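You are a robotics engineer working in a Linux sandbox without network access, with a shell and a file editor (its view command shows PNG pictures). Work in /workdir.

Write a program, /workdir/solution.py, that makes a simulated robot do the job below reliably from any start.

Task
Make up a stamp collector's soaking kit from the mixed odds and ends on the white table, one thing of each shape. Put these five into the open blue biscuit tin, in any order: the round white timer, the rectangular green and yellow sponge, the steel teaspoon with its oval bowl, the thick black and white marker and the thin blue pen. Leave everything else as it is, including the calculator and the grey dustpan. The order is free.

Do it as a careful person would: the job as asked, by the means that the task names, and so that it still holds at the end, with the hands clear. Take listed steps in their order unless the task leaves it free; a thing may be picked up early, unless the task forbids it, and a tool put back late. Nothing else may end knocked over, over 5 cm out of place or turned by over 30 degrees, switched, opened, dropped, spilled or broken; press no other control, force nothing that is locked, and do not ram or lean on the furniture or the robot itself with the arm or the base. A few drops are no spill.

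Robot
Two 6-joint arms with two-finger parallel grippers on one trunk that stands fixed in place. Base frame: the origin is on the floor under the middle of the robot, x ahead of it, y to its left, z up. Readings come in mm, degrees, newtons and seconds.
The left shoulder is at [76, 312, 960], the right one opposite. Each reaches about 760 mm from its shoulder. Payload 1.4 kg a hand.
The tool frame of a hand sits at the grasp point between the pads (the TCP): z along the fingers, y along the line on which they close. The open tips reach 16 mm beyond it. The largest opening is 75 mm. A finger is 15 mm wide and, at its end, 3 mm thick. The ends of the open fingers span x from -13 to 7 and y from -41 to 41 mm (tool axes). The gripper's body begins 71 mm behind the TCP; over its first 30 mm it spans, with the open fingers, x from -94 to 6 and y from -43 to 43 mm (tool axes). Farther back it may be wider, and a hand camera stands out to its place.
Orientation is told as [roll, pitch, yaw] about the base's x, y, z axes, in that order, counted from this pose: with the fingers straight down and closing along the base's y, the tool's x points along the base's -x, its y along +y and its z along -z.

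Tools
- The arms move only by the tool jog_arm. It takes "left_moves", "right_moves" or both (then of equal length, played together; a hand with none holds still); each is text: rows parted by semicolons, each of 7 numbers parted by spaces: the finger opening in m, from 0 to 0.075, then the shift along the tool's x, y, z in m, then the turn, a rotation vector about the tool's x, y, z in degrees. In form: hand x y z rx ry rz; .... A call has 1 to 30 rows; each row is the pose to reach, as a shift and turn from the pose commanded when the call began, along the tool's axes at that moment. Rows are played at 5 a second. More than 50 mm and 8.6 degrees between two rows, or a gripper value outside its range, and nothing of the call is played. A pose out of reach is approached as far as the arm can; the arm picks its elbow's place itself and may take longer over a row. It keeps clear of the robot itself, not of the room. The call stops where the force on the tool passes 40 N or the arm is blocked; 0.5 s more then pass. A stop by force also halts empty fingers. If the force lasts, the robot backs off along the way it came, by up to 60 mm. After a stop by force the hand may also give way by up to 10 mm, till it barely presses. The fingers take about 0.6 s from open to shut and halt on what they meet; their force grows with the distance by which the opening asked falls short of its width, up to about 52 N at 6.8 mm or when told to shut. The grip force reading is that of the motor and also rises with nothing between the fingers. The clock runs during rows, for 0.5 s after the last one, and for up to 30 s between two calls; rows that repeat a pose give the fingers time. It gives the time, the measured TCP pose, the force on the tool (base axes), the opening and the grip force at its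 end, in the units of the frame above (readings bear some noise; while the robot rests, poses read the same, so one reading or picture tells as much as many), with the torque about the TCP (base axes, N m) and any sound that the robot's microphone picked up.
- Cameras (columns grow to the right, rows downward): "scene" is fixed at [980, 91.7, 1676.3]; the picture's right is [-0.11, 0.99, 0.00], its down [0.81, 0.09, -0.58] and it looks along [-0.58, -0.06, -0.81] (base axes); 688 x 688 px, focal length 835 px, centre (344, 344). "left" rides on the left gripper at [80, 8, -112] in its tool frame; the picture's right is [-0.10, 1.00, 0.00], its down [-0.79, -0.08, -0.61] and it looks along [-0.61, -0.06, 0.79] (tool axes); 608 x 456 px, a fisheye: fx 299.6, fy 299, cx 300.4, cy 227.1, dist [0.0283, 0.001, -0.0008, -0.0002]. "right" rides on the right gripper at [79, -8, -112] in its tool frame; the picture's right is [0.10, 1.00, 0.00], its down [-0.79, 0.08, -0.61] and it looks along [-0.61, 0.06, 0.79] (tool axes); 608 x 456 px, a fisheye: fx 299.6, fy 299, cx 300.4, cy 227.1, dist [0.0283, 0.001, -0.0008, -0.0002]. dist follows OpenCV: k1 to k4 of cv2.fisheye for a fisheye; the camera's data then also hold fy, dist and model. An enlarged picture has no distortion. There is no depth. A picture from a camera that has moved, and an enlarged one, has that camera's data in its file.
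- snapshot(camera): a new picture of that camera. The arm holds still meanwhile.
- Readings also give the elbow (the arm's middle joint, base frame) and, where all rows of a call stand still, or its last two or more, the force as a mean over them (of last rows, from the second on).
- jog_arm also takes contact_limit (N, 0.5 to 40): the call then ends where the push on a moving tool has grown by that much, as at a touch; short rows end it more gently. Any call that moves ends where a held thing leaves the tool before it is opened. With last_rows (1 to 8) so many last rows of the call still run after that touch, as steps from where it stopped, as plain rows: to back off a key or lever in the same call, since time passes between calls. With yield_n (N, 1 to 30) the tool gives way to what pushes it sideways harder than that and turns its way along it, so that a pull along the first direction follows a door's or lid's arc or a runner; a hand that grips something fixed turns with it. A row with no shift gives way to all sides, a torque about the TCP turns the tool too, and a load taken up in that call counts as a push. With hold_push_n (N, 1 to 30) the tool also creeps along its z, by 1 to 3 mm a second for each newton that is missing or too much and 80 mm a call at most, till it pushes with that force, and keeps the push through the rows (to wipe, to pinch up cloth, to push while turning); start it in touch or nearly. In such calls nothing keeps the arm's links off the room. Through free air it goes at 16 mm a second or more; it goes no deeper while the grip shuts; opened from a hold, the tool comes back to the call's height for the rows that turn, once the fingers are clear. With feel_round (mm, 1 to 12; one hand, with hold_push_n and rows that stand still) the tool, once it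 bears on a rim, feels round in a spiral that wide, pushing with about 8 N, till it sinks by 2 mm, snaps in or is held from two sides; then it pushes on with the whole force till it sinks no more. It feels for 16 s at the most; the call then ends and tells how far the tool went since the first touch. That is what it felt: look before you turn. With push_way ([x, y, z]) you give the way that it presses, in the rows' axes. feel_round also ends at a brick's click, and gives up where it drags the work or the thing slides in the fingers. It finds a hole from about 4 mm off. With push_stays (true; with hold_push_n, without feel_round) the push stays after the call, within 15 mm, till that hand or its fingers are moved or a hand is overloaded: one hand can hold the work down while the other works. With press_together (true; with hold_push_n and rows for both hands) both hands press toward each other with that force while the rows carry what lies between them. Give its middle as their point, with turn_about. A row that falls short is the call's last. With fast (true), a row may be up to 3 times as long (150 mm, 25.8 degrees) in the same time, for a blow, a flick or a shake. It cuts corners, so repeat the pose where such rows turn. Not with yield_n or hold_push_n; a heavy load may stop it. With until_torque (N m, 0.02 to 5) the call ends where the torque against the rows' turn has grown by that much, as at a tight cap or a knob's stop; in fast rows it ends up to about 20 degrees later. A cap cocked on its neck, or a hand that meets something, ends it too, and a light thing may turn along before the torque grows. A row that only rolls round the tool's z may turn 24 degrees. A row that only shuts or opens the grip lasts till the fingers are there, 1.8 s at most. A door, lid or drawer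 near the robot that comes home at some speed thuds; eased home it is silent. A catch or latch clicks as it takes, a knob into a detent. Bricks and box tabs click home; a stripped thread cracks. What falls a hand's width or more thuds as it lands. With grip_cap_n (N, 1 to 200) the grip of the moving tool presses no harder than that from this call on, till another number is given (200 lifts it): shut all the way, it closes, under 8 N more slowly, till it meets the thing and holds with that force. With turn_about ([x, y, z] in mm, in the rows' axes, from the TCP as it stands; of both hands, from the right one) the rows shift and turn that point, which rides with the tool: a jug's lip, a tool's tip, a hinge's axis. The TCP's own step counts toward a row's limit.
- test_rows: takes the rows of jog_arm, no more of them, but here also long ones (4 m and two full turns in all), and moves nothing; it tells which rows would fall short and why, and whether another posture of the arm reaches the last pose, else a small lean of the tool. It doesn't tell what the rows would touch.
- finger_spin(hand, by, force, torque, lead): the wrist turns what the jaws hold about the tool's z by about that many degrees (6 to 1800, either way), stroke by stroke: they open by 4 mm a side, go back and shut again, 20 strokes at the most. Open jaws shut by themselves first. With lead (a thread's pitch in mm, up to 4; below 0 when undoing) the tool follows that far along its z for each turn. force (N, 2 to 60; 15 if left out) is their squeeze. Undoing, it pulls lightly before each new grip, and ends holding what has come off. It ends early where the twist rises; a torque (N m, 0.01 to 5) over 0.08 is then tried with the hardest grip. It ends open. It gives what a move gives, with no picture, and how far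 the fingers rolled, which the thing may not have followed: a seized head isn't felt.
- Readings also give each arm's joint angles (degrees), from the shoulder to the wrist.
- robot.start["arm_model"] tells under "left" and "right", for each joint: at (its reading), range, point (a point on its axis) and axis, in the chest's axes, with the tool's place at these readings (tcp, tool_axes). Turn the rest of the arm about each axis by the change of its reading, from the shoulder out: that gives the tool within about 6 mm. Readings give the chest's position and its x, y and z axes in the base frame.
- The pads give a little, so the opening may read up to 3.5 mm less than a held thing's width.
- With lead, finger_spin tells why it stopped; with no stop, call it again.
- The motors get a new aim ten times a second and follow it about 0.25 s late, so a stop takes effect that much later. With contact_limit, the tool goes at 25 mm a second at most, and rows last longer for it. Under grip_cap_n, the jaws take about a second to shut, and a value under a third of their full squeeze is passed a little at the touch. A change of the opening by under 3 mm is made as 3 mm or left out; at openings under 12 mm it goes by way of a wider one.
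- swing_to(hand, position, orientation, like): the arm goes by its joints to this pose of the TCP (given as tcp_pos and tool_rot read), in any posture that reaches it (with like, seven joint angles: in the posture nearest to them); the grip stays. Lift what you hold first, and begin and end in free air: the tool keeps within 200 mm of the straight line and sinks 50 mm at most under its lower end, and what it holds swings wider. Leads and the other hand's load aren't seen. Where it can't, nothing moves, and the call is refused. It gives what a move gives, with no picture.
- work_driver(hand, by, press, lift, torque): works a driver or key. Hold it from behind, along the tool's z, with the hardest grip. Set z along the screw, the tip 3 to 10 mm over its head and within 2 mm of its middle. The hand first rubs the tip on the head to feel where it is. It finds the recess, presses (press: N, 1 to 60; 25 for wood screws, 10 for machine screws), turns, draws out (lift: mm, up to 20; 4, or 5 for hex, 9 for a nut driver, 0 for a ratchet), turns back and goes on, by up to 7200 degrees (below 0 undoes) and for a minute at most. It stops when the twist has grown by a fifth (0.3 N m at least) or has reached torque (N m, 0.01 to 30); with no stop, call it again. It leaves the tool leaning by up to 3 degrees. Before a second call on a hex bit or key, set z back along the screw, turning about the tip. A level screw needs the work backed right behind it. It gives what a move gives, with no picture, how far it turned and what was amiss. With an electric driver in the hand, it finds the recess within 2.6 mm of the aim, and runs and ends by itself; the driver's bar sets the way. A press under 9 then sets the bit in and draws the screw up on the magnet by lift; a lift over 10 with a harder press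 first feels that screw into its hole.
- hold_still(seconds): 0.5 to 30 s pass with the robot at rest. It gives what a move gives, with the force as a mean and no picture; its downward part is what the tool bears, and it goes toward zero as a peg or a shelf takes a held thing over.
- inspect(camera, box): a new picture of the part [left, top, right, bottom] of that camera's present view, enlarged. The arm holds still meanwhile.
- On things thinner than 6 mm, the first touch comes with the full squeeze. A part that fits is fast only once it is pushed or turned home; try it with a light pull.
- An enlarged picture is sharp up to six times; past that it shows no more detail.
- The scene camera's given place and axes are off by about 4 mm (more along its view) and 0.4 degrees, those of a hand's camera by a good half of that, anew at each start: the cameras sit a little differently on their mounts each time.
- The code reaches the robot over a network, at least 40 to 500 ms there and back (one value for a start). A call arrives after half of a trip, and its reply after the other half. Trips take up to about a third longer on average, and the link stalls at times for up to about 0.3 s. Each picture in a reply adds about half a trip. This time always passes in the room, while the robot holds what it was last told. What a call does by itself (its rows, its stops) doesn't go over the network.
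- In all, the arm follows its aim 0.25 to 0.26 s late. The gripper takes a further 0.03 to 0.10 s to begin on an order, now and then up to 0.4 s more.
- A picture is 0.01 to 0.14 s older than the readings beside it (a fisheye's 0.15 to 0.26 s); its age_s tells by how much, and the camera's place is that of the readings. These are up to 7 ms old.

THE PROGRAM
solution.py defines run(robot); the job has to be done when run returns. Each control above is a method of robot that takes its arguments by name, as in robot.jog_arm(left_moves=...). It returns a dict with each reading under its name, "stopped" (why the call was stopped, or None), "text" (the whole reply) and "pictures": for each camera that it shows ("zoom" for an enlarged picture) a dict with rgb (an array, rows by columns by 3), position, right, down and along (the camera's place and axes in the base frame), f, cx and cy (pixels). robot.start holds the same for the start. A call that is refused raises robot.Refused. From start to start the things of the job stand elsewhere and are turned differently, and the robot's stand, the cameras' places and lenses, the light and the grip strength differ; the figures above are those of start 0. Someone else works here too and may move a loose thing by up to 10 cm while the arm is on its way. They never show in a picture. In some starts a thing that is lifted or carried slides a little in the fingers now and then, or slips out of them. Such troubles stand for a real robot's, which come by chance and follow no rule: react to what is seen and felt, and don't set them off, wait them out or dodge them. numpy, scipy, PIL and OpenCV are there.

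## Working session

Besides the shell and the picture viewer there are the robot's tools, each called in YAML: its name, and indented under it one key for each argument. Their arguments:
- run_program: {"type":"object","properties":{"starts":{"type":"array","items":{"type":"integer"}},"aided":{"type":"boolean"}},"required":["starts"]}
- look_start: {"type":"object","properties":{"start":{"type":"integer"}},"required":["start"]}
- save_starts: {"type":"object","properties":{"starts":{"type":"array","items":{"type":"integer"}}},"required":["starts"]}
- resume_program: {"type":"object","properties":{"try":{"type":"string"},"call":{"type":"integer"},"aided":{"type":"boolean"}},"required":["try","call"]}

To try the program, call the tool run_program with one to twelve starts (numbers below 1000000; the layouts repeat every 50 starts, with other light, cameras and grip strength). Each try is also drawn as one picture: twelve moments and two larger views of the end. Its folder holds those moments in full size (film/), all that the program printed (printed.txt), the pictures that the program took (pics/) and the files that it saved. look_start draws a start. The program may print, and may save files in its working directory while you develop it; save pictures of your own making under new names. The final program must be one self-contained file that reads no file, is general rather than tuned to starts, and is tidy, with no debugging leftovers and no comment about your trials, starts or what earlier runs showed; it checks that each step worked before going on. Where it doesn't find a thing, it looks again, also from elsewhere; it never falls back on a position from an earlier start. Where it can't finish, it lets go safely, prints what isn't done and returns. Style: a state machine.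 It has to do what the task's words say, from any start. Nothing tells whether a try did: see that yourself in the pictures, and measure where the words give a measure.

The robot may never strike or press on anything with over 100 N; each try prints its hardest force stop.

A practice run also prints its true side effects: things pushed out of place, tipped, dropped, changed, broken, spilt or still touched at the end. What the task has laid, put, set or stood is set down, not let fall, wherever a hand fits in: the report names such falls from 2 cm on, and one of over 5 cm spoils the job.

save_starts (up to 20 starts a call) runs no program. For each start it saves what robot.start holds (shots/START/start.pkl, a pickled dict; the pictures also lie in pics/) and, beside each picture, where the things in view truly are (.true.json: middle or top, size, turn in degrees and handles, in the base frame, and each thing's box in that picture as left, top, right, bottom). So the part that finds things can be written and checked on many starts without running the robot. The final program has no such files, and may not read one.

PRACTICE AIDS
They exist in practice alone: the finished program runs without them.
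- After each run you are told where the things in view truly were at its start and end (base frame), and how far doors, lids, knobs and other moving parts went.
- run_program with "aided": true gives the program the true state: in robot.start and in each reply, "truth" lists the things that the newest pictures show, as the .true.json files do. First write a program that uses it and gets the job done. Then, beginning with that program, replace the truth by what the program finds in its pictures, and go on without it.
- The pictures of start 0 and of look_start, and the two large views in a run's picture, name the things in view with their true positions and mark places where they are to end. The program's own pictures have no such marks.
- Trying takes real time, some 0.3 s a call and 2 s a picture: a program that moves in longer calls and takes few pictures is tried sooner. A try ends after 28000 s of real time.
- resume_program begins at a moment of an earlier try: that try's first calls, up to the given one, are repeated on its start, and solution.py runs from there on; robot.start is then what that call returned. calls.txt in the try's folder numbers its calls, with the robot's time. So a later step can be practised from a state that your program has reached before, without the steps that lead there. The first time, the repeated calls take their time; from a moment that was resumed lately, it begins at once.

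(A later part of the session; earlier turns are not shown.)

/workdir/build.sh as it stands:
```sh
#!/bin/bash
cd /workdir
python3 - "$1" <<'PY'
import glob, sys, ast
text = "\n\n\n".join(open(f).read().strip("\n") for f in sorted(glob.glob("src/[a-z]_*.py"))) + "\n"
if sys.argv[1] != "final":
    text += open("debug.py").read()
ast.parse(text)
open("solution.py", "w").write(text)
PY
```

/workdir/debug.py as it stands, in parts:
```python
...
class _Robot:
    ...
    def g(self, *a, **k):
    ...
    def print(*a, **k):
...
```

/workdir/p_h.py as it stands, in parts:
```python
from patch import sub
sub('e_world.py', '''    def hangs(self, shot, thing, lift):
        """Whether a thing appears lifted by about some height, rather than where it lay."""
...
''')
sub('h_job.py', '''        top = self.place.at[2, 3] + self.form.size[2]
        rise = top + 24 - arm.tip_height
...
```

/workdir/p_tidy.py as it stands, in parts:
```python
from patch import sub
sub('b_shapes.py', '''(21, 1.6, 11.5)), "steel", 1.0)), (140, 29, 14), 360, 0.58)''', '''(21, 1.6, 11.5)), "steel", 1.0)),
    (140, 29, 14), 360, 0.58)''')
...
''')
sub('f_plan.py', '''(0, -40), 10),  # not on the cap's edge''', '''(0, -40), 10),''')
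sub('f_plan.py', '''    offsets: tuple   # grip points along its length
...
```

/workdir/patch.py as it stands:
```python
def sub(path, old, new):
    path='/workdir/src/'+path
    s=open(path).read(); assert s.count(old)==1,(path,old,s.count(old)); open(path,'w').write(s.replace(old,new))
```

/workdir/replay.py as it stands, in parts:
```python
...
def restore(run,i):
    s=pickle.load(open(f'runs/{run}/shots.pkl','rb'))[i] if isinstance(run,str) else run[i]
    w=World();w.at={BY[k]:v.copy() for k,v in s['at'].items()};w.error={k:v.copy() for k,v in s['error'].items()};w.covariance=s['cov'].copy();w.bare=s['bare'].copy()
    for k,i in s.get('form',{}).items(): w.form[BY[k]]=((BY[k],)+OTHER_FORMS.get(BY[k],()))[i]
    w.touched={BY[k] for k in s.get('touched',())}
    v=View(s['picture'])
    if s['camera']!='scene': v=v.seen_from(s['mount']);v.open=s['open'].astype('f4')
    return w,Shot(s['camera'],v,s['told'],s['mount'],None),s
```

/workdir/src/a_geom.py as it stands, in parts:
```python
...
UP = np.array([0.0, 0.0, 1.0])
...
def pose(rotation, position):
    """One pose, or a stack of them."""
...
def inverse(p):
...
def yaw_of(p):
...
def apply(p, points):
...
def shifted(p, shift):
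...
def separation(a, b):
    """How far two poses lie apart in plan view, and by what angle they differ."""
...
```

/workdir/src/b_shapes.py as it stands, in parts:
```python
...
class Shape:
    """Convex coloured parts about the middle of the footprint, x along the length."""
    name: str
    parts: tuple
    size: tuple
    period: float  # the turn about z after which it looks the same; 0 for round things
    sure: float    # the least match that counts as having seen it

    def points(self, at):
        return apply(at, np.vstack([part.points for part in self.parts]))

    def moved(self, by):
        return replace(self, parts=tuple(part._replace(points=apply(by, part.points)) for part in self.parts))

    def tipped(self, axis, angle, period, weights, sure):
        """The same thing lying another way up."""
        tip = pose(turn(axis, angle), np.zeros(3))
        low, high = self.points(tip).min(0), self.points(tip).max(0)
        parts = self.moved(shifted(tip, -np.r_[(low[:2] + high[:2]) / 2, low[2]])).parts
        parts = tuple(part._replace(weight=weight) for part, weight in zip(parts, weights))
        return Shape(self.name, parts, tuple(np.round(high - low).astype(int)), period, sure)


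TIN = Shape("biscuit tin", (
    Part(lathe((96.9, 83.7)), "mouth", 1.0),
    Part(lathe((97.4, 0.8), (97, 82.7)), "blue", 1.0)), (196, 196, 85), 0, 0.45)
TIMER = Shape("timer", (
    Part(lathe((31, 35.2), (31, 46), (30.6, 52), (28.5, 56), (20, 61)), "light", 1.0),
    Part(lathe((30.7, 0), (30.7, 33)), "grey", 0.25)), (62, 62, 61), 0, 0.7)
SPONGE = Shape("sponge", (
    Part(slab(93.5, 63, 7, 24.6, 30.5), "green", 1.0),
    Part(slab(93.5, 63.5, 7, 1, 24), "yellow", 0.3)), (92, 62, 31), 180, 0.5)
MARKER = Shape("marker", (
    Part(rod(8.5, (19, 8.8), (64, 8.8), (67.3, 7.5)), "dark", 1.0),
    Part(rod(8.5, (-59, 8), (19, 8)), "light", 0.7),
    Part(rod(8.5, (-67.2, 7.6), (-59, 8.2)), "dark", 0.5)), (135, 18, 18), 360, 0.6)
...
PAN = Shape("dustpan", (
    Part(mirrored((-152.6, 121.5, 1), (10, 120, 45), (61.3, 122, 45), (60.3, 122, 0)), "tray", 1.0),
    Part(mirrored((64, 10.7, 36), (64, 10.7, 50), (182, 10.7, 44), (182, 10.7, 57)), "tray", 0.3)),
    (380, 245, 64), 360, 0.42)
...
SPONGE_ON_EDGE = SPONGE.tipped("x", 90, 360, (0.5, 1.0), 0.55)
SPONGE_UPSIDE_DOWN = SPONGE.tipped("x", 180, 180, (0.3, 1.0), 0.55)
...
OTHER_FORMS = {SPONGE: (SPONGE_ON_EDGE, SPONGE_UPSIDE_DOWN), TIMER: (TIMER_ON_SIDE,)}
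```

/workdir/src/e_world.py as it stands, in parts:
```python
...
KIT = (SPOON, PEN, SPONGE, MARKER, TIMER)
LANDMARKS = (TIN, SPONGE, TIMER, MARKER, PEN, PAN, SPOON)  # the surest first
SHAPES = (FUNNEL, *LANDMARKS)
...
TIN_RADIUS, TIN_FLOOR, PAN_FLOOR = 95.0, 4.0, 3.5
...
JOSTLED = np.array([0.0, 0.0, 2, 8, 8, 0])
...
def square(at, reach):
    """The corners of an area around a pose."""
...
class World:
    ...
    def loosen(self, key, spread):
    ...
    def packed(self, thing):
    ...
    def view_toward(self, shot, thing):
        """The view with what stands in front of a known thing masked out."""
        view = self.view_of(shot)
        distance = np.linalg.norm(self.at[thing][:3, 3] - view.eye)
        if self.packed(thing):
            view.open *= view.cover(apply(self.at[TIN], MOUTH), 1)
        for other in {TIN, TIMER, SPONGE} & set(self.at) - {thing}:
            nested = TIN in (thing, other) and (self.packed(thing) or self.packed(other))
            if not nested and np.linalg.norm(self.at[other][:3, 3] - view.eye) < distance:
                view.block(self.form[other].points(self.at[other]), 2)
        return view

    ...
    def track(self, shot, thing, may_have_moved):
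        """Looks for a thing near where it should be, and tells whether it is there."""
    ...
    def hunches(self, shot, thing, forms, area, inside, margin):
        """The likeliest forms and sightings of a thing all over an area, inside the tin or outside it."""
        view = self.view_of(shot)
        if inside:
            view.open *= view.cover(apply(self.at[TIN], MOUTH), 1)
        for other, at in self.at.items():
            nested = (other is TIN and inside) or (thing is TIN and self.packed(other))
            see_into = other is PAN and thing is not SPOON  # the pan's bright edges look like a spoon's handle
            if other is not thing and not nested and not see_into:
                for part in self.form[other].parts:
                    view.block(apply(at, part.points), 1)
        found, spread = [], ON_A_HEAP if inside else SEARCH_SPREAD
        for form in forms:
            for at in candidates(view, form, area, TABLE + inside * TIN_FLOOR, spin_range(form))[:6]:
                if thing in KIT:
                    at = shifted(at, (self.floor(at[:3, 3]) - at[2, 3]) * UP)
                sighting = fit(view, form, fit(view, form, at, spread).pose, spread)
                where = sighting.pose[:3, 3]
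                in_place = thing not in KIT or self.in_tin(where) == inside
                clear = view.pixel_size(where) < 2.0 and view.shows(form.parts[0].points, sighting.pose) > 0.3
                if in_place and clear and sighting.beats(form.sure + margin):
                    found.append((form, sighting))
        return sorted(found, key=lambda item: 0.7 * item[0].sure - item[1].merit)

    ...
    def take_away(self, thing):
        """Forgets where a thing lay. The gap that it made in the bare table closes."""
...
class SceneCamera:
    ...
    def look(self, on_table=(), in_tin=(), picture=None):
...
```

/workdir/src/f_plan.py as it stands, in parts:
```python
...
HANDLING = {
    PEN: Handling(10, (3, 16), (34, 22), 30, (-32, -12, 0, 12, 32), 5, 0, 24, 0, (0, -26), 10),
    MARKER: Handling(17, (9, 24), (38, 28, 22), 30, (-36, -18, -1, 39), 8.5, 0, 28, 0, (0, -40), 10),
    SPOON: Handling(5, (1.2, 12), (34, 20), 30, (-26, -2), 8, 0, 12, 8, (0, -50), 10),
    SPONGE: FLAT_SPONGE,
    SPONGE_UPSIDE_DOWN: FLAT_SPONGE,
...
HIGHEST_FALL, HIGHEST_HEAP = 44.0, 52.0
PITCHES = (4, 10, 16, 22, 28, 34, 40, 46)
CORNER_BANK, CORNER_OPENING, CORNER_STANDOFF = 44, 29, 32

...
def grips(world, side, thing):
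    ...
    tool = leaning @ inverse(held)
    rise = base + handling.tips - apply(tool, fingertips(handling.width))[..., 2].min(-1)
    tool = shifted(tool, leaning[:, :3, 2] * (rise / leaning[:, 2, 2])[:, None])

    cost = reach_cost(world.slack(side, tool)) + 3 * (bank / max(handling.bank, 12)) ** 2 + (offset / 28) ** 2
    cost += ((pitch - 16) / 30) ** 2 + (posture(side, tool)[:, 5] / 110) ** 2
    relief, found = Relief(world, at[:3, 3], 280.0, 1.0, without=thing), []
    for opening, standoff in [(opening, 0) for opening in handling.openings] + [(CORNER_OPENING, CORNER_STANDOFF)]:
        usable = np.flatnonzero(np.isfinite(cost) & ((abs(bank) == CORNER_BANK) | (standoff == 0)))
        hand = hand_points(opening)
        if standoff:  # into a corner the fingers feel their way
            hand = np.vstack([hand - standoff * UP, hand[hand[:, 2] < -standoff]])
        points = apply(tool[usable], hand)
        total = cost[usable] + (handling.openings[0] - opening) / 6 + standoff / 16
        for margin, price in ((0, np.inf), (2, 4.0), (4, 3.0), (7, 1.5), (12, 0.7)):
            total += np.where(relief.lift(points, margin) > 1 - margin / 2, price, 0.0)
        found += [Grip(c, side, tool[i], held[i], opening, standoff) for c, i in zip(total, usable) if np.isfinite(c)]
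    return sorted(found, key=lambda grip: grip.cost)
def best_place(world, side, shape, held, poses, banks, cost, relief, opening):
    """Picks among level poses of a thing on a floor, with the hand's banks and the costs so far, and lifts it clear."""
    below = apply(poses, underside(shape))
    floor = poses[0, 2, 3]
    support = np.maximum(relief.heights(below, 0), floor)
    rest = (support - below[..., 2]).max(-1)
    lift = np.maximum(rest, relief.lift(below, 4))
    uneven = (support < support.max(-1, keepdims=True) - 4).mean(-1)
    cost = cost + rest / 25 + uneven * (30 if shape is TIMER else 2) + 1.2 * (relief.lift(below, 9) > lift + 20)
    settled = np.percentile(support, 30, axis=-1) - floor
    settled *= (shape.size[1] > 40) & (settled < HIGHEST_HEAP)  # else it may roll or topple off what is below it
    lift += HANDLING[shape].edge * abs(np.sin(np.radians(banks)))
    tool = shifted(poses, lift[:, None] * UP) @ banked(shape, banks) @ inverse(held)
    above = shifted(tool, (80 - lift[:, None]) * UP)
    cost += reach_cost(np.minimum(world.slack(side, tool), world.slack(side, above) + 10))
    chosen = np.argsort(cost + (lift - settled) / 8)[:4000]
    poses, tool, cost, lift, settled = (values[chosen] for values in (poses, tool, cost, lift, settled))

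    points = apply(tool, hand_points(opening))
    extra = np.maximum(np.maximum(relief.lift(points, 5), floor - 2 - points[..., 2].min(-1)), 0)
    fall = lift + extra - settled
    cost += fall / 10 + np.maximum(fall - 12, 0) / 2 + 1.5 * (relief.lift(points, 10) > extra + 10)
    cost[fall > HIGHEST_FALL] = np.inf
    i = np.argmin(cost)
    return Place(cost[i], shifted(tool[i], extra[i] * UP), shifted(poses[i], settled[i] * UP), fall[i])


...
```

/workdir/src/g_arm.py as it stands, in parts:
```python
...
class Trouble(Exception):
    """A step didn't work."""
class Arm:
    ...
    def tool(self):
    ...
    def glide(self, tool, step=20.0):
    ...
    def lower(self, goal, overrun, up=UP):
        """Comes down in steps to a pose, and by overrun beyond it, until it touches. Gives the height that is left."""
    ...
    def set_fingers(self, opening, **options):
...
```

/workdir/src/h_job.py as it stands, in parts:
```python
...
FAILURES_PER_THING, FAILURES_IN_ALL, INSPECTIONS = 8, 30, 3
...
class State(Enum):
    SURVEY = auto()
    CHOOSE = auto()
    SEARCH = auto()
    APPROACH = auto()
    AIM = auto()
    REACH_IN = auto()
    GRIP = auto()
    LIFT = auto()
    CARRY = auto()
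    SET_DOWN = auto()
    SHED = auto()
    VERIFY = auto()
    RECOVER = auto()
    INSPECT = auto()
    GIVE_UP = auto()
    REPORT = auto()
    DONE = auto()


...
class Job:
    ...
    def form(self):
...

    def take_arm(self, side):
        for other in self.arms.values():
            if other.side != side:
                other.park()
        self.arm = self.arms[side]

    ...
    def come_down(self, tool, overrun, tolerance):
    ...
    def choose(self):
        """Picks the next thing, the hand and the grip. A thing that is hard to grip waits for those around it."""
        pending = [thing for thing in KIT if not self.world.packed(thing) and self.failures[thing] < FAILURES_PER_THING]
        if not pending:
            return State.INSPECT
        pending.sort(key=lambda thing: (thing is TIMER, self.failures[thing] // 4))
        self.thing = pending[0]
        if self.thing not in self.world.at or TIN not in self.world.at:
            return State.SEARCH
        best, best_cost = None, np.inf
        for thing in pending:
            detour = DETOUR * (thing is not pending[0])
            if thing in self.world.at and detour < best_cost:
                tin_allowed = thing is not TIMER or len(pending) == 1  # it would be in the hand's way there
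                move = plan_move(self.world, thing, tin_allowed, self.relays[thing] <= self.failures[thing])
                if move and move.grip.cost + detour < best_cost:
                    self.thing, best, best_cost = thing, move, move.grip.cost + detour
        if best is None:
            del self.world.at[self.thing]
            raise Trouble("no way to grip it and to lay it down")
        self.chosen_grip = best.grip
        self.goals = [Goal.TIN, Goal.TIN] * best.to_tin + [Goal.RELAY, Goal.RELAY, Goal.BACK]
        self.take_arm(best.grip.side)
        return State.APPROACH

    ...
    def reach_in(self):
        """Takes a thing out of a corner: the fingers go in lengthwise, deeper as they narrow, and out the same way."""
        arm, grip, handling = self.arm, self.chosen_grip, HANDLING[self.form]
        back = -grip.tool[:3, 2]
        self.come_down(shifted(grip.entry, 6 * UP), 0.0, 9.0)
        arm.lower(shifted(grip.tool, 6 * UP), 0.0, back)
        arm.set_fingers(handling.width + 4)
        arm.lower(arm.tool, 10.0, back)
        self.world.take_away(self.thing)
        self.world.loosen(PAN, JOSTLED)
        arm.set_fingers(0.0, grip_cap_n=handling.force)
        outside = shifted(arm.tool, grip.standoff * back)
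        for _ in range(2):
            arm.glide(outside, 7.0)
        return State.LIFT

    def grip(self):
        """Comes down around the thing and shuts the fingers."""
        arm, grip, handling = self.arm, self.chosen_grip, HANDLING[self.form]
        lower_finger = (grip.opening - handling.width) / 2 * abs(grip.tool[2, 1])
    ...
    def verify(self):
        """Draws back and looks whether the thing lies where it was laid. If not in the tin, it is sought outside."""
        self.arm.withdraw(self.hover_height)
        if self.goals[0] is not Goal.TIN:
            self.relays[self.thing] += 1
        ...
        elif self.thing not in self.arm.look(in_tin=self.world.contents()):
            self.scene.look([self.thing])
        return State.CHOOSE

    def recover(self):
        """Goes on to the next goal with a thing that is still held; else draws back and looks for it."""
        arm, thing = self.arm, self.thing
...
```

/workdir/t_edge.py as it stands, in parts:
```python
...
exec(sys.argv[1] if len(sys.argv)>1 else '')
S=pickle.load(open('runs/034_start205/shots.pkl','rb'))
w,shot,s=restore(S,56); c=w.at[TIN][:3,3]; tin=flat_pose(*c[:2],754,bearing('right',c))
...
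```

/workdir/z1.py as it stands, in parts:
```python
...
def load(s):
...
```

```bash
cd /workdir && python3 - <<'EOF'
from patch import sub
sub('f_plan.py','''(shape.size[1] > 40) & (settled < HIGHEST_HEAP)''','''(shape.size[1] > 40) & (rest < HIGHEST_HEAP)''')
EOF
python3 t_edge.py; cat > t_flip.py <<'EOF'
from replay import *
S=pickle.load(open('runs/034_start320/shots.pkl','rb'))
for i in (44,48,49,50,52):
    w,shot,s=restore(S,i)
    for x in LANDMARKS:
        if x in w.at: w.track(shot,x,False)
    for x in (SPONGE,TIMER):
        if x not in w.at or not w.packed(x): continue
        H=w.hunches(shot,x,(x,*OTHER_FORMS[x]),square(w.at[TIN],TIN_RADIUS),True,-0.17)
        print(i,x.name,[(tuple(map(int,f.size)),f is SPONGE_UPSIDE_DOWN,g.pose[:3,3].round(),round(g.match,2),round(g.shown,2)) for f,g in H[:3]])
EOF
python3 t_flip.py
```

```text
teaspoon [  5. -37.   0.] (140, 29, 14)
pen [-2. -0. -1.] (142, 10, 10)
sponge [-7. 23.  1.] (np.int64(94), np.int64(30), np.int64(64))
marker [  1. -14.  -0.] (135, 18, 18)
timer cost 45.0 fall 44 [-34. -30.   0.] [34. 33. 39.]
timer p28 cost inf fall 60 [-46. -22.   0.] [28.  1.  2.]
timer p34 cost 51.6 fall 41 [-38. -38.   0.] [27. 22. 43.]
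timer p40 cost 46.0 fall 39 [-30. -30.   0.] [31. 27. 41.]
timer p46 cost 45.0 fall 44 [-34. -30.   0.] [34. 33. 39.]
91 [np.float64(2.3), np.float64(2.4), np.float64(3.0), np.float64(3.2), np.float64(3.9)]
sponge again cost 2.0 fall 4 [ 2. 50.  0.] [ 47.   7. -10.]
timer p28 cost 40.9 fall 32 [-46. -18.   0.] [28.  3. 14.]
timer p34 cost 32.9 fall 21 [-22. -18.   0.] [34.  6. 13.]
timer p40 cost 30.7 fall 20 [-14. -18.   0.] [38. 15. 24.]
timer p46 cost 28.3 fall 14 [ 18. -18.  10.] [43. 18. 23.]
44 sponge [((94, 30, 64), False, array([ 692., -124.,  752.]), np.float64(0.5), 0.57), ((94, 30, 64), False, array([ 689., -129.,  753.]), np.float64(0.51), 0.55), ((94, 30, 64), False, array([ 687., -132.,  755.]), np.float64(0.5), 0.55)]
48 sponge [((94, 64, 30), True, array([ 716., -104.,  759.]), np.float64(0.73), 0.52), ((94, 30, 64), False, array([ 722., -107.,  755.]), np.float64(0.39), 0.71), ((94, 64, 30), True, array([ 747., -108.,  740.]), np.float64(0.51), 0.53)]
49 sponge []
49 timer [((61, 62, 62), False, array([681., -36., 750.]), np.float64(0.73), 0.48)]
50 sponge []
50 timer []
52 sponge []
52 timer []
```

```bash
cd /workdir && python3 - <<'EOF'
from patch import sub
sub('b_shapes.py','''        parts = tuple(part._replace(weight=weight) for part, weight in zip(parts, weights))
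        return Shape(self.name, parts, tuple(np.round(high - low).astype(int)), period, sure)
''','''        parts = sorted((part._replace(weight=w) for part, w in zip(parts, weights)), key=lambda part: -part.weight)
        return Shape(self.name, tuple(parts), tuple(np.round(high - low).astype(int)), period, sure)
''')
sub('b_shapes.py','"""Convex coloured parts about the middle of the footprint, x along the length."""','"""Convex coloured parts, the most telling first, about the middle of the footprint; x is along the length."""')
sub('e_world.py','''            if other is not thing and not nested and not see_into:
''','''            beneath = inside and thing in BULKY and other in KIT and other not in BULKY
            if other is not thing and not (nested or see_into or beneath):
''')
sub('e_world.py','''LANDMARKS = (''','''BULKY = (SPONGE, TIMER)  # they may lie on top of the others
LANDMARKS = (''')
sub('e_world.py','''{TIN, TIMER, SPONGE} & set''','''{TIN, *BULKY} & set''')
EOF
python3 t_flip.py; python3 - <<'EOF'
import sys; sys.path.insert(0,'/workdir')
from replay import *
for run,idx in (('034_start205',(28,49,50,54,57)),('034_start320',(26,43,44,48))):
  S=pickle.load(open(f'runs/{run}/shots.pkl','rb'))
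  for i in idx:
    w,shot,s=restore(S,i)
    for x in LANDMARKS:
        if x in w.at and x is not SPONGE: w.track(shot,x,False)
    x=SPONGE
    H=w.hunches(shot,x,(x,*OTHER_FORMS[x]),square(w.at[TIN],TIN_RADIUS),True,-0.17)
    print(run,i,s['truth']['sponge']['centre'],[(((x,)+OTHER_FORMS[x]).index(f),g.pose[:3,3].round(),round(float(g.match),2),round(g.shown,2)) for f,g in H[:3]])
EOF
```

```text
44 sponge [((94, 64, 30), True, array([ 679., -123.,  763.]), np.float64(1.0), 0.44), ((94, 64, 30), True, array([ 706., -114.,  758.]), np.float64(0.62), 0.47), ((94, 64, 30), True, array([685., -98., 760.]), np.float64(0.61), 0.46)]
48 sponge [((94, 64, 30), True, array([ 736., -114.,  750.]), np.float64(0.51), 0.74), ((94, 64, 30), True, array([ 681., -122.,  763.]), np.float64(0.94), 0.35)]
49 sponge [((94, 64, 30), True, array([ 701., -115.,  762.]), np.float64(0.96), 0.24), ((94, 64, 30), True, array([ 710., -100.,  755.]), np.float64(0.83), 0.22)]
49 timer [((61, 62, 62), False, array([681., -36., 750.]), np.float64(0.73), 0.48)]
50 sponge [((94, 64, 30), True, array([ 667., -115.,  754.]), np.float64(0.38), 0.56), ((94, 64, 30), True, array([ 665., -135.,  754.]), np.float64(0.48), 0.44)]
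50 timer []
52 sponge [((94, 64, 30), True, array([ 671., -141.,  753.]), np.float64(0.51), 0.51), ((94, 64, 30), True, array([ 672., -121.,  754.]), np.float64(0.53), 0.46)]
52 timer []
034_start205 28 [668.0, -104.0, 787.0] [(1, array([ 670., -102.,  753.]), 0.76, 0.6), (1, array([ 666., -105.,  754.]), 0.77, 0.59), (1, array([ 667., -105.,  754.]), 0.77, 0.59)]
034_start205 49 [668.0, -104.0, 787.0] [(1, array([ 664., -105.,  756.]), 0.94, 0.87), (1, array([ 664., -105.,  756.]), 0.94, 0.87), (1, array([ 663., -106.,  756.]), 0.93, 0.87)]
034_start205 50 [668.0, -104.0, 787.0] [(1, array([ 665., -108.,  757.]), 0.96, 0.87), (1, array([ 665., -108.,  757.]), 0.94, 0.88), (1, array([ 665., -108.,  757.]), 0.94, 0.88)]
034_start205 54 [668.0, -104.0, 787.0] [(1, array([ 666., -106.,  756.]), 0.81, 0.73), (1, array([ 666., -106.,  756.]), 0.81, 0.73), (1, array([689., -80., 741.]), 0.66, 0.8)]
034_start205 57 [667.0, -108.0, 786.0] [(2, array([686., -97., 757.]), 0.58, 0.32)]
034_start320 26 [695.0, -73.0, 775.0] [(0, array([692., -79., 761.]), 0.92, 0.44)]
034_start320 43 [695.0, -73.0, 775.0] [(0, array([691., -77., 760.]), 0.88, 0.8), (2, array([687., -81., 763.]), 0.43, 0.81)]
034_start320 44 [680.0, -125.0, 778.0] [(2, array([ 679., -123.,  763.]), 1.0, 0.44), (2, array([ 706., -114.,  758.]), 0.62, 0.47), (2, array([685., -98., 760.]), 0.61, 0.46)]
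034_start320 48 [680.0, -125.0, 778.0] [(2, array([ 736., -114.,  750.]), 0.51, 0.74), (2, array([ 681., -122.,  763.]), 0.94, 0.35)]
```

```bash
cd /workdir && python3 - <<'EOF'
from patch import sub
sub('h_job.py','''    def take_arm(self, side):
''','''    def in_the_way(self, thing):
        """A sponge that stands on edge in the middle of the tin leaves no room for the timer."""
        world = self.world
        upright = world.packed(thing) and world.form[thing] is SPONGE_ON_EDGE
        return upright and not world.packed(TIMER) and separation(world.at[thing], world.at[TIN])[0] < 40

    def take_arm(self, side):
''')
sub('h_job.py','''        pending = [thing for thing in KIT if not self.world.packed(thing) and self.failures[thing] < FAILURES_PER_THING]
''','''        pending = [thing for thing in KIT if (not self.world.packed(thing) or self.in_the_way(thing))
                   and self.failures[thing] < FAILURES_PER_THING]
''')
sub('h_job.py','''            self.scene.look([self.thing])
        return State.CHOOSE
''','''            self.scene.look([self.thing])
        if self.in_the_way(self.thing):
            raise Trouble("it stands on edge")
        return State.CHOOSE
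''')
EOF
sed -n '/^\[251\] CHOOSE/,/^\[312\]/p' runs/034_start205/out.txt | cut -c1-210; sed -n '/REACH_IN/,/CARRY/p' runs/034_start320/out.txt | cut -c1-210;  grep -A14 "it has moved" runs/034_start270/out.txt | cut -c1-150; python3 - <<'EOF'
from replay import *
for run,idx in (('034_start205',(29,30,31,36,37,38,39,40,41,42,45)),('034_start320',(27,28,29,30,35,36,37,39))):
  S=pickle.load(open(f'runs/{run}/shots.pkl','rb'))
  for i in idx:
    w,shot,s=restore(S,i+1)
    t=S[i]['truth'].get('marker')
    print(run,i,'pan',w.at[PAN][:3,3].round(),round(yaw_of(w.at[PAN])),'marker in pan',apply(inverse(w.at[PAN]),w.at[MARKER][None,:3,3]).round() if MARKER in w.at else None,'est',w.at[MARKER][:3,3].round() if MARKER in w.at else None,'true',t['centre'],t['yaw'])
EOF
r=runs/034_start205; python3 mont.py 3 600 $r/look03[789].jpg $r/look04[012].jpg
```

```text
[251] CHOOSE timer
   grip marker left cost 11.3 RELAY xyz [672.  92. 773.] post [ 46.   1. -73.] slack 45 bank 44 open 29 standoff 32
[251] APPROACH marker
   reloc marker [683. 108. 759.] was [684.  88. 752.] 0.83/0.9 
   look#37 left +bisc0.59/0.6 +spon*0.75/0.3 +mark0.83/0.9 +dust0.85/0.5 err [ 3.2 -0.6  1.2 -7.5 -5.6 -1.2] TRUE tin [682.0, -129.0, 792.0]
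[254] AIM marker
   lower -2/0 -3/10 9/11 5/7 6/6 5/4 4/3 -> left -1.8 lat(tool) [ 0.3 -0.9 -1. ] rot [0.4 0.3 0.1] F [-7.8, 2.5, 2.1] at [647.  99. 821.]
   look#38 left +time0.92/0.7 +mark0.76/0.9 +dust0.87/0.4 err [ 2.7 -0.9  1.1 -7.9 -4.5 -0.6] TRUE tin [682.0, -129.0, 792.0]
[262] REACH_IN marker
   lower 10/8 4/4 -1/4 1/4 6/4 -> left -1.1 lat(tool) [0.2 0.1 0.1] rot [0.1 0.1 0.1] F [-0.7, 0.4, 1.5] at [649.  99. 800.]
   lower 14/8 -1/-0 2/3 4/4 2/2 -> left -0.7 lat(tool) [-0.4  0.7  0.8] rot [-0.3 -0.2 -0.1] F [-7.5, 3.2, 2.1] at [671.  90. 780.]
   fingers 21 -> 21.0 force 0.1 moved [-0.5  0.1  0. ]
   lower 4/3 2/3 -> left -9.3 lat(tool) [-1.7  4.8  5.3] rot [0.1 0.  0. ] F [-8.7, 3.7, 1.2] at [677.  88. 774.]
   fingers 0.0 -> 0.0 force 10.6 moved [ 2.2 -0.2  2.7]
[278] LIFT marker
!! lift, marker: not held: the fingers stand at 0 mm
[278] RECOVER marker
   fingers 0.0 -> 0.0 force 10.2 moved [ 0.  -0.  -0.1]
   fingers 30 -> 30.0 force 0.1 moved [-0.  -0.1  0.1]
   fingers 75.0 -> 74.3 force 0.0 moved [-0.2 -0.7  0.7]
   reloc marker [701.  89. 753.] was None 0.83/0.8 
   look#39 left +bisc0.79/0.5 +spon*0.94/0.5 +time0.69/0.5 +dust0.87/0.6 +mark0.83/0.8 err [ 3.3  0.   1.2 -7.8 -2.8 -1.3] TRUE tin [682.0, -129.0, 792.0]
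[284] CHOOSE marker
   grip marker left cost 12.5 RELAY xyz [689. 109. 773.] post [ 44.   7. -73.] slack 25 bank 44 open 29 standoff 32
[284] APPROACH marker
   look#40 left +bisc0.65/0.4 +time0.85/0.6 +mark0.84/1.0 +dust0.87/0.6 err [ 3.2  0.   1.  -8.1 -5.3  0.4] TRUE tin [682.0, -129.0, 792.0]
[287] AIM marker
   lower 12/16 16/15 8/8 7/5 2/4 6/3 -> left -2.4 lat(tool) [ 0.1 -1.1 -1.1] rot [0.1 0.1 0. ] F [-9.1, 3.8, 1.4] at [665. 114. 820.]
   look#41 left +time0.89/0.7 +mark0.79/0.8 +dust0.87/0.5 err [ 3.  -0.2  1.1 -7.5 -2.6  0.7] TRUE tin [682.0, -129.0, 792.0]
[294] REACH_IN marker
   lower 14/7 0/4 -1/4 4/4 -> left 0.6 lat(tool) [-1.   0.9  1.1] rot [-0.3 -0.2  0.1] F [5.2, -3.0, 0.7] at [668. 113. 803.]
   lower 15/10 -2/1 4/5 4/3 1/2 -> left 0.9 lat(tool) [-0.1 -0.1 -0.1] rot [0.1 0.3 0.2] F [-9.3, 3.1, 2.2] at [689. 109. 780.]
   fingers 21 -> 21.5 force 0.1 moved [ 0.1 -0.   0. ]
   lower 3/3 2/2 1/2 -> left -10.1 lat(tool) [-1.3  5.6  5.7] rot [0.3 0.2 0.1] F [-9.4, 2.7, 1.6] at [697. 107. 774.]
   fingers 0.0 -> 15.0 force 29.3 moved [0.2 0.  0.3]
[310] LIFT marker
   held [-0.1 -6.7 -2.1  3.2  1.7 -0.6] match 0.64 shown 0.59 n 9 gap 15.0
   look#42 left +time0.74/1.0 +dust0.92/0.5 err [ 3.2 -0.   1.  -8.2 -2.1 -0.5] TRUE tin [682.0, -129.0, 792.0]
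[312] CARRY marker
[235] REACH_IN marker
   lower 7/8 6/5 2/4 8/4 -> left -3.0 lat(tool) [ 0.2 -1.4 -1.5] rot [0.6 0.  0.1] F [-5.4, 0.8, 1.5] at [678. 182. 799.]
   lower 6/6 5/5 2/3 4/3 0/1 -> left 0.2 lat(tool) [1.2 0.8 0.5] rot [-0.1  0.2 -0.3] F [-6.9, 1.9, 0.8] at [703. 173. 780.]
   fingers 21 -> 21.1 force 0.1 moved [ 0.  -0.1  0. ]
   lower 4/3 1/2 1/2 -> left -10.4 lat(tool) [-1.7  5.5  6. ] rot [-0.1  0.  -0. ] F [-12.7, 2.8, 2.1] at [711. 170. 774.]
   fingers 0.0 -> 15.5 force 29.0 moved [ 0.2 -0.2  0.5]
[251] LIFT marker
   held [0.1 0.3 0.9 2.3 0.4 2.9] match 0.93 shown 0.63 n 9 gap 15.5
   look#37 left +time0.92/0.5 +dust0.89/0.5 err [-1.8 -0.2 -0.3 -4.8 -1.6 -5.9] TRUE tin [705.0, -91.0, 792.0]
[253] CARRY marker
!! aim, marker: it has moved
[201] RECOVER marker
   fingers 38 -> 39.2 force 0.1 moved [0.5 0.8 0.1]
   fingers 49.2 -> 49.2 force 0.1 moved [ 0.2  0.  -0.3]
   fingers 75.0 -> 75.0 force 0.0 moved [0.4 0.1 0.9]
   look#30 left +bisc0.73/0.5 +time1.00/1.0 +mark0.94/1.0 +dust0.84/0.8 err [-1.8  0.3  0.   4.8  2.  -7.4] TRUE tin [705.0, -90.0, 792.0]
[207] CHOOSE marker
   grip timer left cost 0.2 RELAY xyz [622. 228. 776.] post [28.  0. -0.] slack 42 bank 0 open 75 standoff 0
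[207] APPROACH timer
   look#31 left +bisc0.79/0.8 +time0.96/1.0 +mark0.59/0.9 +dust0.73/0.7 err [-2.5  0.9 -0.3  7.1 -0.1 -5.8] TRUE tin [705.0, -90.0, 792.0]
[209] AIM timer
   lower 6/5 0/4 1/4 5/4 -2/2 0/3 0/3 -> left 3.1 lat(tool) [-2.  -0.2  1. ] rot [-0.1 -0.6 -0. ] F [0.8, -0.9, 2.8] at [624. 227. 843.]
   look#32 left +bisc0.78/0.8 +time0.97/1.0 +mark0.59/0.8 +dust0.74/0.7 err [-2.5  0.9 -0.2  7.6  0.4 -5.2] TRUE tin [705.0, -90.0, 792.0]
[217] GRIP timer
   lower 17/16 15/16 14/14 9/9 8/5 4/4 4/2 -> left -2.6 lat(tool) [ 0.7  0.6 -0.4] rot [-0.   0.3 -0.1] F [-6.6, 1.5, 0.8] at [621. 228. 774.]
034_start205 29 pan [645. 128. 748.] 0 marker in pan [[1. 1. 3.]] est [647. 128. 751.] true [650.0, 126.0, 763.0] -90.0
034_start205 30 pan [645. 128. 748.] 0 marker in pan [[ 39. -39.   6.]] est [684.  89. 754.] true [688.0, 85.0, 762.0] -89.0
034_start205 31 pan [646. 127. 748.] 1 marker in pan [[ 38. -38.   6.]] est [684.  89. 754.] true [688.0, 85.0, 762.0] -89.0
034_start205 36 pan [645. 127. 748.] 1 marker in pan [[ 38. -39.   4.]] est [683.  89. 752.] true [688.0, 85.0, 762.0] -89.0
034_start205 37 pan [645. 127. 748.] 0 marker in pan [[ 36. -39.   5.]] est [682.  88. 753.] true [688.0, 85.0, 762.0] -89.0
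034_start205 38 pan [645. 127. 748.] 0 marker in pan None est None true [688.0, 85.0, 762.0] -89.0
034_start205 39 pan [651. 128. 748.] 1 marker in pan [[ 49. -40.   5.]] est [701.  89. 753.] true [707.0, 85.0, 763.0] -90.0
034_start205 40 pan [650. 129. 748.] 1 marker in pan [[ 49. -40.   5.]] est [700.  90. 753.] true [707.0, 85.0, 763.0] -90.0
034_start205 41 pan [651. 129. 748.] 1 marker in pan None est None true [707.0, 85.0, 763.0] -90.0
034_start205 42 pan [657. 127. 748.] 2 marker in pan None est None true [692.0, 93.0, 861.0] -89.0
034_start205 45 pan [660. 129. 748.] 1 marker in pan [[-221.  -10.    5.]] est [439. 116. 751.] true [442.0, 116.0, 760.0] 72.0
034_start320 27 pan [678. 167. 747.] 0 marker in pan [[0. 0. 3.]] est [679. 168. 751.] true [678.0, 170.0, 763.0] -90.0
034_start320 28 pan [678. 167. 747.] 0 marker in pan None est None true [678.0, 170.0, 763.0] -90.0
034_start320 29 pan [679. 167. 748.] 0 marker in pan [[36.  2.  5.]] est [715. 169. 753.] true [717.0, 170.0, 761.0] -90.0
034_start320 30 pan [678. 167. 748.] 0 marker in pan [[36.  2.  4.]] est [715. 169. 752.] true [717.0, 170.0, 761.0] -90.0
034_start320 35 pan [677. 167. 748.] 0 marker in pan [[36.  2.  4.]] est [713. 169. 752.] true [717.0, 170.0, 761.0] -90.0
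034_start320 36 pan [677. 167. 748.] 0 marker in pan None est None true [717.0, 170.0, 761.0] -90.0
034_start320 37 pan [677. 166. 748.] 0 marker in pan None est None true [703.0, 175.0, 829.0] -93.0
034_start320 39 pan [678. 168. 748.] -1 marker in pan [[-198.  -87.    3.]] est [479.  83. 750.] true [478.0, 81.0, 758.0] -106.0
```

View /workdir/pics/m.png

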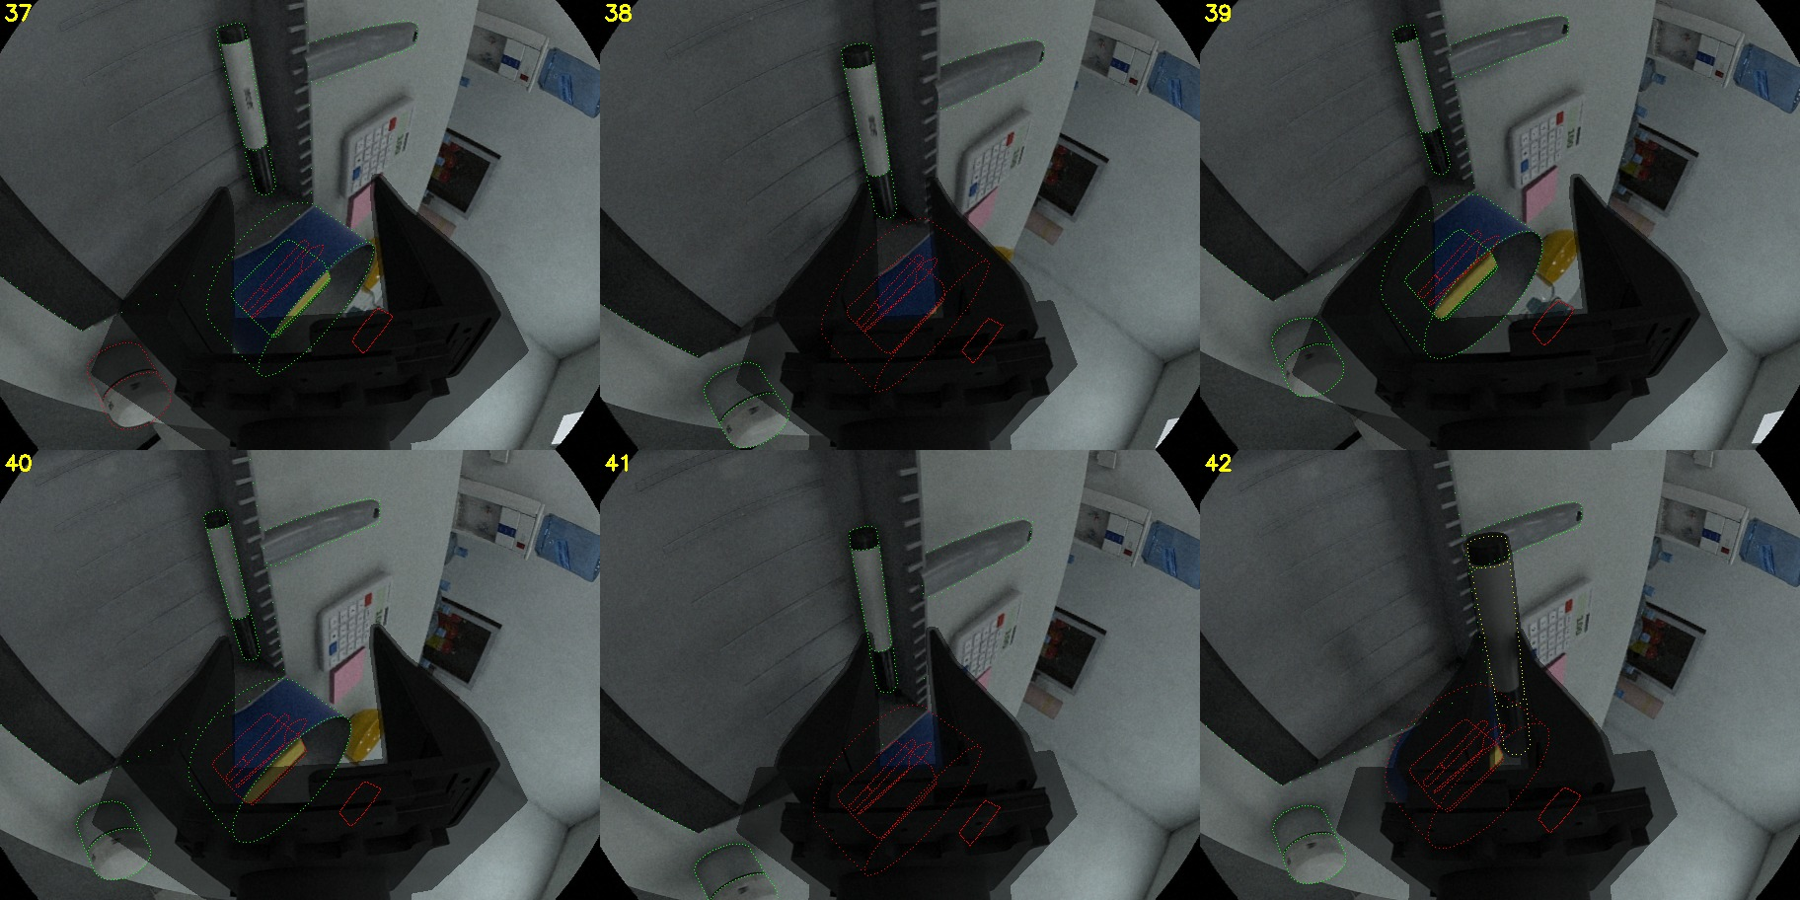

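```bash
cd /workdir && cp -r src src_bak_034 && python3 - <<'EOF'
from patch import sub
sub('f_plan.py','''        usable = np.flatnonzero(np.isfinite(cost) & ((abs(bank) == CORNER_BANK) | (standoff == 0)))
''','''        usable = np.flatnonzero(np.isfinite(cost) & ((abs(bank) >= CORNER_BANK) | (standoff == 0)))
''')
sub('f_plan.py','CORNER_BANK, CORNER_OPENING, CORNER_STANDOFF = 44, 29, 32','CORNER_BANK, CORNER_OPENING, CORNER_STANDOFF = 28, 29, 32')
sub('h_job.py','''        """Takes a thing out of a corner: the fingers go in lengthwise, deeper as they narrow, and out the same way."""
        arm, grip, handling = self.arm, self.chosen_grip, HANDLING[self.form]
        back = -grip.tool[:3, 2]
        self.come_down(shifted(grip.entry, 6 * UP), 0.0, 9.0)
        arm.lower(shifted(grip.tool, 6 * UP), 0.0, back)
        arm.set_fingers(handling.width + 4)
        arm.lower(arm.tool, 10.0, back)
        self.world.take_away(self.thing)
        self.world.loosen(PAN, JOSTLED)
        arm.set_fingers(0.0, grip_cap_n=handling.force)
        outside = shifted(arm.tool, grip.standoff * back)
        for _ in range(2):
            arm.glide(outside, 7.0)
        return State.LIFT
''','''        """Goes lengthwise into a corner with the fingers, until they are just above the grip."""
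        grip = self.chosen_grip
        self.come_down(shifted(grip.entry, 6 * UP), 0.0, 9.0)
        self.arm.lower(shifted(grip.tool, 6 * UP), 0.0, -grip.tool[:3, 2])
        self.world.loosen(PAN, JOSTLED)
        return State.GRIP
''')
sub('h_job.py','''        arm.set_fingers(0.0, grip_cap_n=handling.force)
        return State.LIFT
''','''        arm.set_fingers(0.0, grip_cap_n=handling.force)
        return State.BACK_OUT if grip.standoff else State.LIFT

    def back_out(self):
        """Leaves a corner the way the fingers went in."""
        for _ in range(2):
            self.arm.glide(shifted(self.chosen_grip.entry, 4 * UP), 7.0)
        return State.LIFT
''')
sub('h_job.py','''    LIFT = auto()
''','''    BACK_OUT = auto()
    LIFT = auto()
''')
EOF
python3 t_corner.py; cat mk_resume.py x_stop.py; grep -n "CHOOSE\|look#3[0-5]" runs/034_start320/out.txt | sed -n 8,24p | cut -c1-80
```

```text
[[50.1 37.9  3.2]] 0.08405715938002153 -89.1256711601643
  3 | l - | l c13.7 b44 p10 o29 y207 s32 | r - | r - 0.2s
  0 | l - | l c12.4 b40 p10 o29 y207 s32 | r - | r - 0.1s
 -3 | l - | l c11.2 b36 p10 o29 y207 s32 | r - | r - 0.1s
 -6 | l - | l c10.3 b32 p4 o29 y206 s32 | r - | r - 0.1s
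-10 | l - | l c8.7 b32 p10 o29 y207 s32 | r - | r - 0.1s
-14 | l c19.8 b44 p16 o22 y208 s0 | l c7.7 b28 p16 o29 y208 s32 | r - | r - 0.1s
-18 | l c12.8 b44 p16 o22 y208 s0 | l c7.0 b28 p16 o29 y208 s32 | r - | r - 0.2s
-24 | l c6.0 b12 p22 o22 y209 s0 | l c7.0 b28 p16 o29 y208 s32 | r c22.8 b-44 p46 o38 y160 s0 | r - 0.2s
-30 | l c3.4 b12 p16 o28 y208 s0 | l c7.0 b28 p16 o29 y208 s32 | r c23.1 b-44 p40 o38 y160 s0 | r - 0.2s
"""mk_resume.py run look [extra.py]: solution.py that goes on with the world state of that look."""
import sys,pickle,base64,zlib,subprocess,numpy as np
run,look=sys.argv[1],int(sys.argv[2])
s=pickle.load(open(f'runs/{run}/shots.pkl','rb'))[look]
keep={k:s[k] for k in ('at','error','cov','bare','form','touched')}
subprocess.run('./build.sh')
t=open('solution.py').read()
t+='''
import base64 as _b64, zlib as _z
_S=_pk.loads(_z.decompress(_b64.b64decode(%r)))
_BY={s.name:s for s in SHAPES}
_init=Job.__init__
def _resume_init(self, robot):
    st=dict(robot.hold_still(seconds=0.5)); st['pictures']={c:robot.snapshot(camera=c)['pictures'][c] for c in ('left','right','scene')}
    robot.start=st; _init(self, robot); w=self.world
    w.at={_BY[k]:v for k,v in _S['at'].items()}; w.error=_S['error']; w.covariance=_S['cov']; w.bare=_S['bare']; w.touched={_BY[k] for k in _S['touched']}
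    for k,i in _S['form'].items(): w.form[_BY[k]]=((_BY[k],)+OTHER_FORMS.get(_BY[k],()))[i]
    self.relays[TIMER]=5
    for a in self.arms.values(): a.parked=False
Job.__init__=_resume_init
Job.survey=lambda self: State.CHOOSE
''' % base64.b64encode(zlib.compress(pickle.dumps(keep)))
if len(sys.argv)>3: t+=open(sys.argv[3]).read()
open('solution.py','w').write(t)
_v=Job.verify
def _verify(self):
    _v(self); return State.DONE
Job.verify=_verify
139:   look#30 left +bisc0.81/0.8 +time0.98/1.0 +mark0.73/0.8 +dust0.76/0.7 err 
142:   look#31 left +bisc0.79/0.7 +time0.92/1.0 +mark0.73/0.4 +dust0.74/0.7 err 
148:   look#32 left +bisc0.81/0.8 -mark0.69/0.3 +dust1.00/0.4 err [-2.1  1.  -0.
151:   look#33 left +bisc0.90/0.2 +dust0.91/0.4 err [-1.7  0.8  0.2 -2.2  2.3 -4
159:   look#34 left +bisc0.93/0.4 +time0.81/1.0 +dust0.80/0.6 err [-1.9  1.   0.
160:[224] CHOOSE timer
163:   look#35 left +bisc0.48/0.5 +mark0.97/1.0 +dust0.82/0.5 err [-1.3  0.  -0.
187:[271] CHOOSE marker
211:[328] CHOOSE marker
235:[366] CHOOSE timer
```

```bash
cd /workdir && python3 mk_resume.py 034_start205 37 x_stop.py
```

```text
(no output)
```

resume_program:
  try: "034_start205"
  call: 251
  aided: true

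```text
start 205: the program ran to its end; ended at 398 s after 48 calls; force stops 0; side effects: none; picture: runs/035_start205/film.png
truly, at the start (base frame, mm): kitchen timer middle [590.0, 186.0, 771.0], turned -90.0 degrees; sponge middle [573.0, 81.0, 770.0]; marker pen middle [650.0, 126.0, 763.0], turned -90.0 degrees; teaspoon middle [463.0, -66.0, 757.0], turned 7.0 degrees; pen middle [528.0, -442.0, 755.0], turned 101.0 degrees
truly, at the end (base frame, mm): kitchen timer middle [484.0, -63.0, 767.0], turned -90.0 degrees; biscuit tin top [682.0, -129.0, 754.0], turned 94.0 degrees; sponge middle [659.0, -79.0, 787.0]; marker pen middle [688.0, 85.0, 762.0], turned -89.0 degrees; teaspoon middle [691.0, -162.0, 761.0], turned 14.0 degrees; pen middle [680.0, -131.0, 758.0], turned -165.0 degrees; biscuit tin middle [682.0, -129.0, 792.0], turned 94.0 degrees; dial middle [484.0, -63.0, 798.0], turned to 0.0 degrees (shut 0.0, open 355.0); dustpan middle [668.0, 126.0, 782.0], turned 180.0 degrees; funnel middle [777.0, -320.0, 856.0], turned -90.0 degrees; sticky notes middle [870.0, -150.0, 755.0], turned -90.0 degrees; calculator middle [880.0, -44.0, 760.0], turned -90.0 degrees; glass jar middle [777.0, -324.0, 806.0], turned -95.0 degrees; bowl middle [902.0, -335.0, 779.0], turned -90.0 degrees; bowl middle [775.0, 320.0, 779.0], turned -90.0 degrees
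truly, parts that move: dial turns from 0 (shut) to 355 (open) degrees: 0 at the start, 0 to 0 on the way, 0 at the end
```

```bash
cd /workdir && cut -c1-200 $(ls -d runs/* | tail -1)/out.txt; python3 mk_resume.py 034_start205 40 x_stop.py
```

```text
[4] CHOOSE teaspoon
   grip sponge right cost 3.0 TIN xyz [ 659. -106.  802.] post [ 47.  -2. -13.] slack 40 bank 8 open 60 standoff 0
[6] APPROACH sponge
   look#0 right +bisc0.84/0.7 +spon*0.84/0.6 +mark0.49/1.0 +pen0.91/0.5 +dust0.54/0.6 -teas0.28/0.5 -spon0.21/1.0 err [-0.4 -0.3 -0.5 -5.9  6.5 -0.6] TRUE tin [682.0, -129.0, 792.0]
[8] AIM sponge
   lower 10/12 6/8 7/5 0/4 4/4 4/2 -> left -1.3 lat(tool) [ 0.3  0.2 -0.3] rot [-0.  -0.1  0. ] F [2.6, 1.2, 1.5] at [ 658. -102.  842.]
   look#1 right +bisc0.76/0.8 +spon*0.77/0.4 -mark0.46/1.0 -dust0.36/0.6 -spon0.24/1.0 err [-0.4 -0.3 -0.5 -5.4  4.9 -0.7] TRUE tin [682.0, -129.0, 792.0]
[15] GRIP sponge
   lower 17/16 12/10 4/5 3/4 4/4 6/3 -> left -3.4 lat(tool) [ 0.8  0.2 -0.8] rot [ 0.2  0.3 -0. ] F [1.9, 0.9, 0.9] at [ 658. -102.  797.]
   fingers 0.0 -> 26.5 force 5.7 moved [ 0.6 -0.3 -0.8]
[22] LIFT sponge
   held [ 1.2 -1.9 -2.1 -1.3 -1.4 -1.2] match 0.99 shown 0.80 n 15 gap 26.4
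   look#2 right +bisc0.85/0.7 +mark0.51/1.0 +pen0.59/0.7 +dust0.50/0.6 -teas0.31/0.5 err [-0.3 -0.2 -0.4 -5.5  5.3 -1.9] TRUE tin [682.0, -129.0, 792.0]
[25] CARRY sponge
   held [ 0.2  0.2 -0.1  0.3 -0.4 -0.9] match 0.95 shown 0.81 n 15 gap 26.4
   look#3 right +bisc0.99/0.4 +mark0.57/1.0 +pen0.61/0.7 +dust0.77/0.6 -teas0.36/0.5 err [-0.6 -0.3 -0.6 -5.6  8.1 -1.3] TRUE tin [682.0, -129.0, 792.0]
   place cost 2.2 fall 3 [-6. 50.  0.] xyz [655. -80. 800.] post [45. 11. -9.] slack 26
[28] SET_DOWN sponge
   lower 8/0 17/16 25/16 20/16 2/16 8/16 19/16 12/8 -1/4 6/4 1/2 2/2 -> left -0.3 lat(tool) [ 0.7  0.3 -0.5] rot [-0.1 -0.1 -0. ] F [-3.6, -0.9, 1.9] at [654. -80. 800.]
   fingers 43 -> 43.4 force 0.4 moved [-0.6 -0.3 -1.6]
[41] SHED sponge
   hangs False lift 64 at z 754 0.91/0.6 0.69/0.6 0.90/0.6 0.00/0.4 0.90/0.6 0.93/0.6 0.92/0.6 0.52/0.7 TRUE [659.0, -79.0, 787.0]
[44] VERIFY sponge
   fingers 75.0 -> 75.0 force 0.2 moved [ 0.2 -0.4  0. ]
   look#4 right +bisc0.95/0.5 +spon*0.97/0.6 +mark0.61/0.9 +pen0.61/0.8 +dust0.77/0.6 -teas0.37/0.8 err [-0.7 -0.1 -0.9 -5.4  7.6 -1.7] TRUE tin [682.0, -129.0, 792.0]
cpu 9 s, calls 48
```

resume_program:
  try: "034_start205"
  call: 284
  aided: true

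```text
start 205: the program ran to its end; ended at 440 s after 50 calls; force stops 0; side effects: none; picture: runs/036_start205/film.png
truly, at the start (base frame, mm): kitchen timer middle [590.0, 186.0, 771.0], turned -90.0 degrees; sponge middle [573.0, 81.0, 770.0]; marker pen middle [650.0, 126.0, 763.0], turned -90.0 degrees; teaspoon middle [463.0, -66.0, 757.0], turned 7.0 degrees; pen middle [528.0, -442.0, 755.0], turned 101.0 degrees
truly, at the end (base frame, mm): kitchen timer middle [484.0, -63.0, 767.0], turned -90.0 degrees; biscuit tin top [681.0, -129.0, 754.0], turned 95.0 degrees; sponge middle [658.0, -80.0, 787.0]; marker pen middle [707.0, 85.0, 763.0], turned -90.0 degrees; teaspoon middle [690.0, -161.0, 761.0], turned 15.0 degrees; pen middle [679.0, -130.0, 758.0], turned -164.0 degrees; biscuit tin middle [681.0, -129.0, 792.0], turned 95.0 degrees; dial middle [484.0, -63.0, 798.0], turned to 0.0 degrees (shut 0.0, open 355.0); dustpan middle [674.0, 125.0, 782.0], turned -179.0 degrees; funnel middle [777.0, -320.0, 856.0], turned -90.0 degrees; sticky notes middle [870.0, -150.0, 755.0], turned -90.0 degrees; calculator middle [880.0, -44.0, 760.0], turned -90.0 degrees; glass jar middle [777.0, -324.0, 806.0], turned -95.0 degrees; bowl middle [902.0, -335.0, 779.0], turned -90.0 degrees
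truly, parts that move: dial turns from 0 (shut) to 355 (open) degrees: 0 at the start, 0 to 0 on the way, 0 at the end
```

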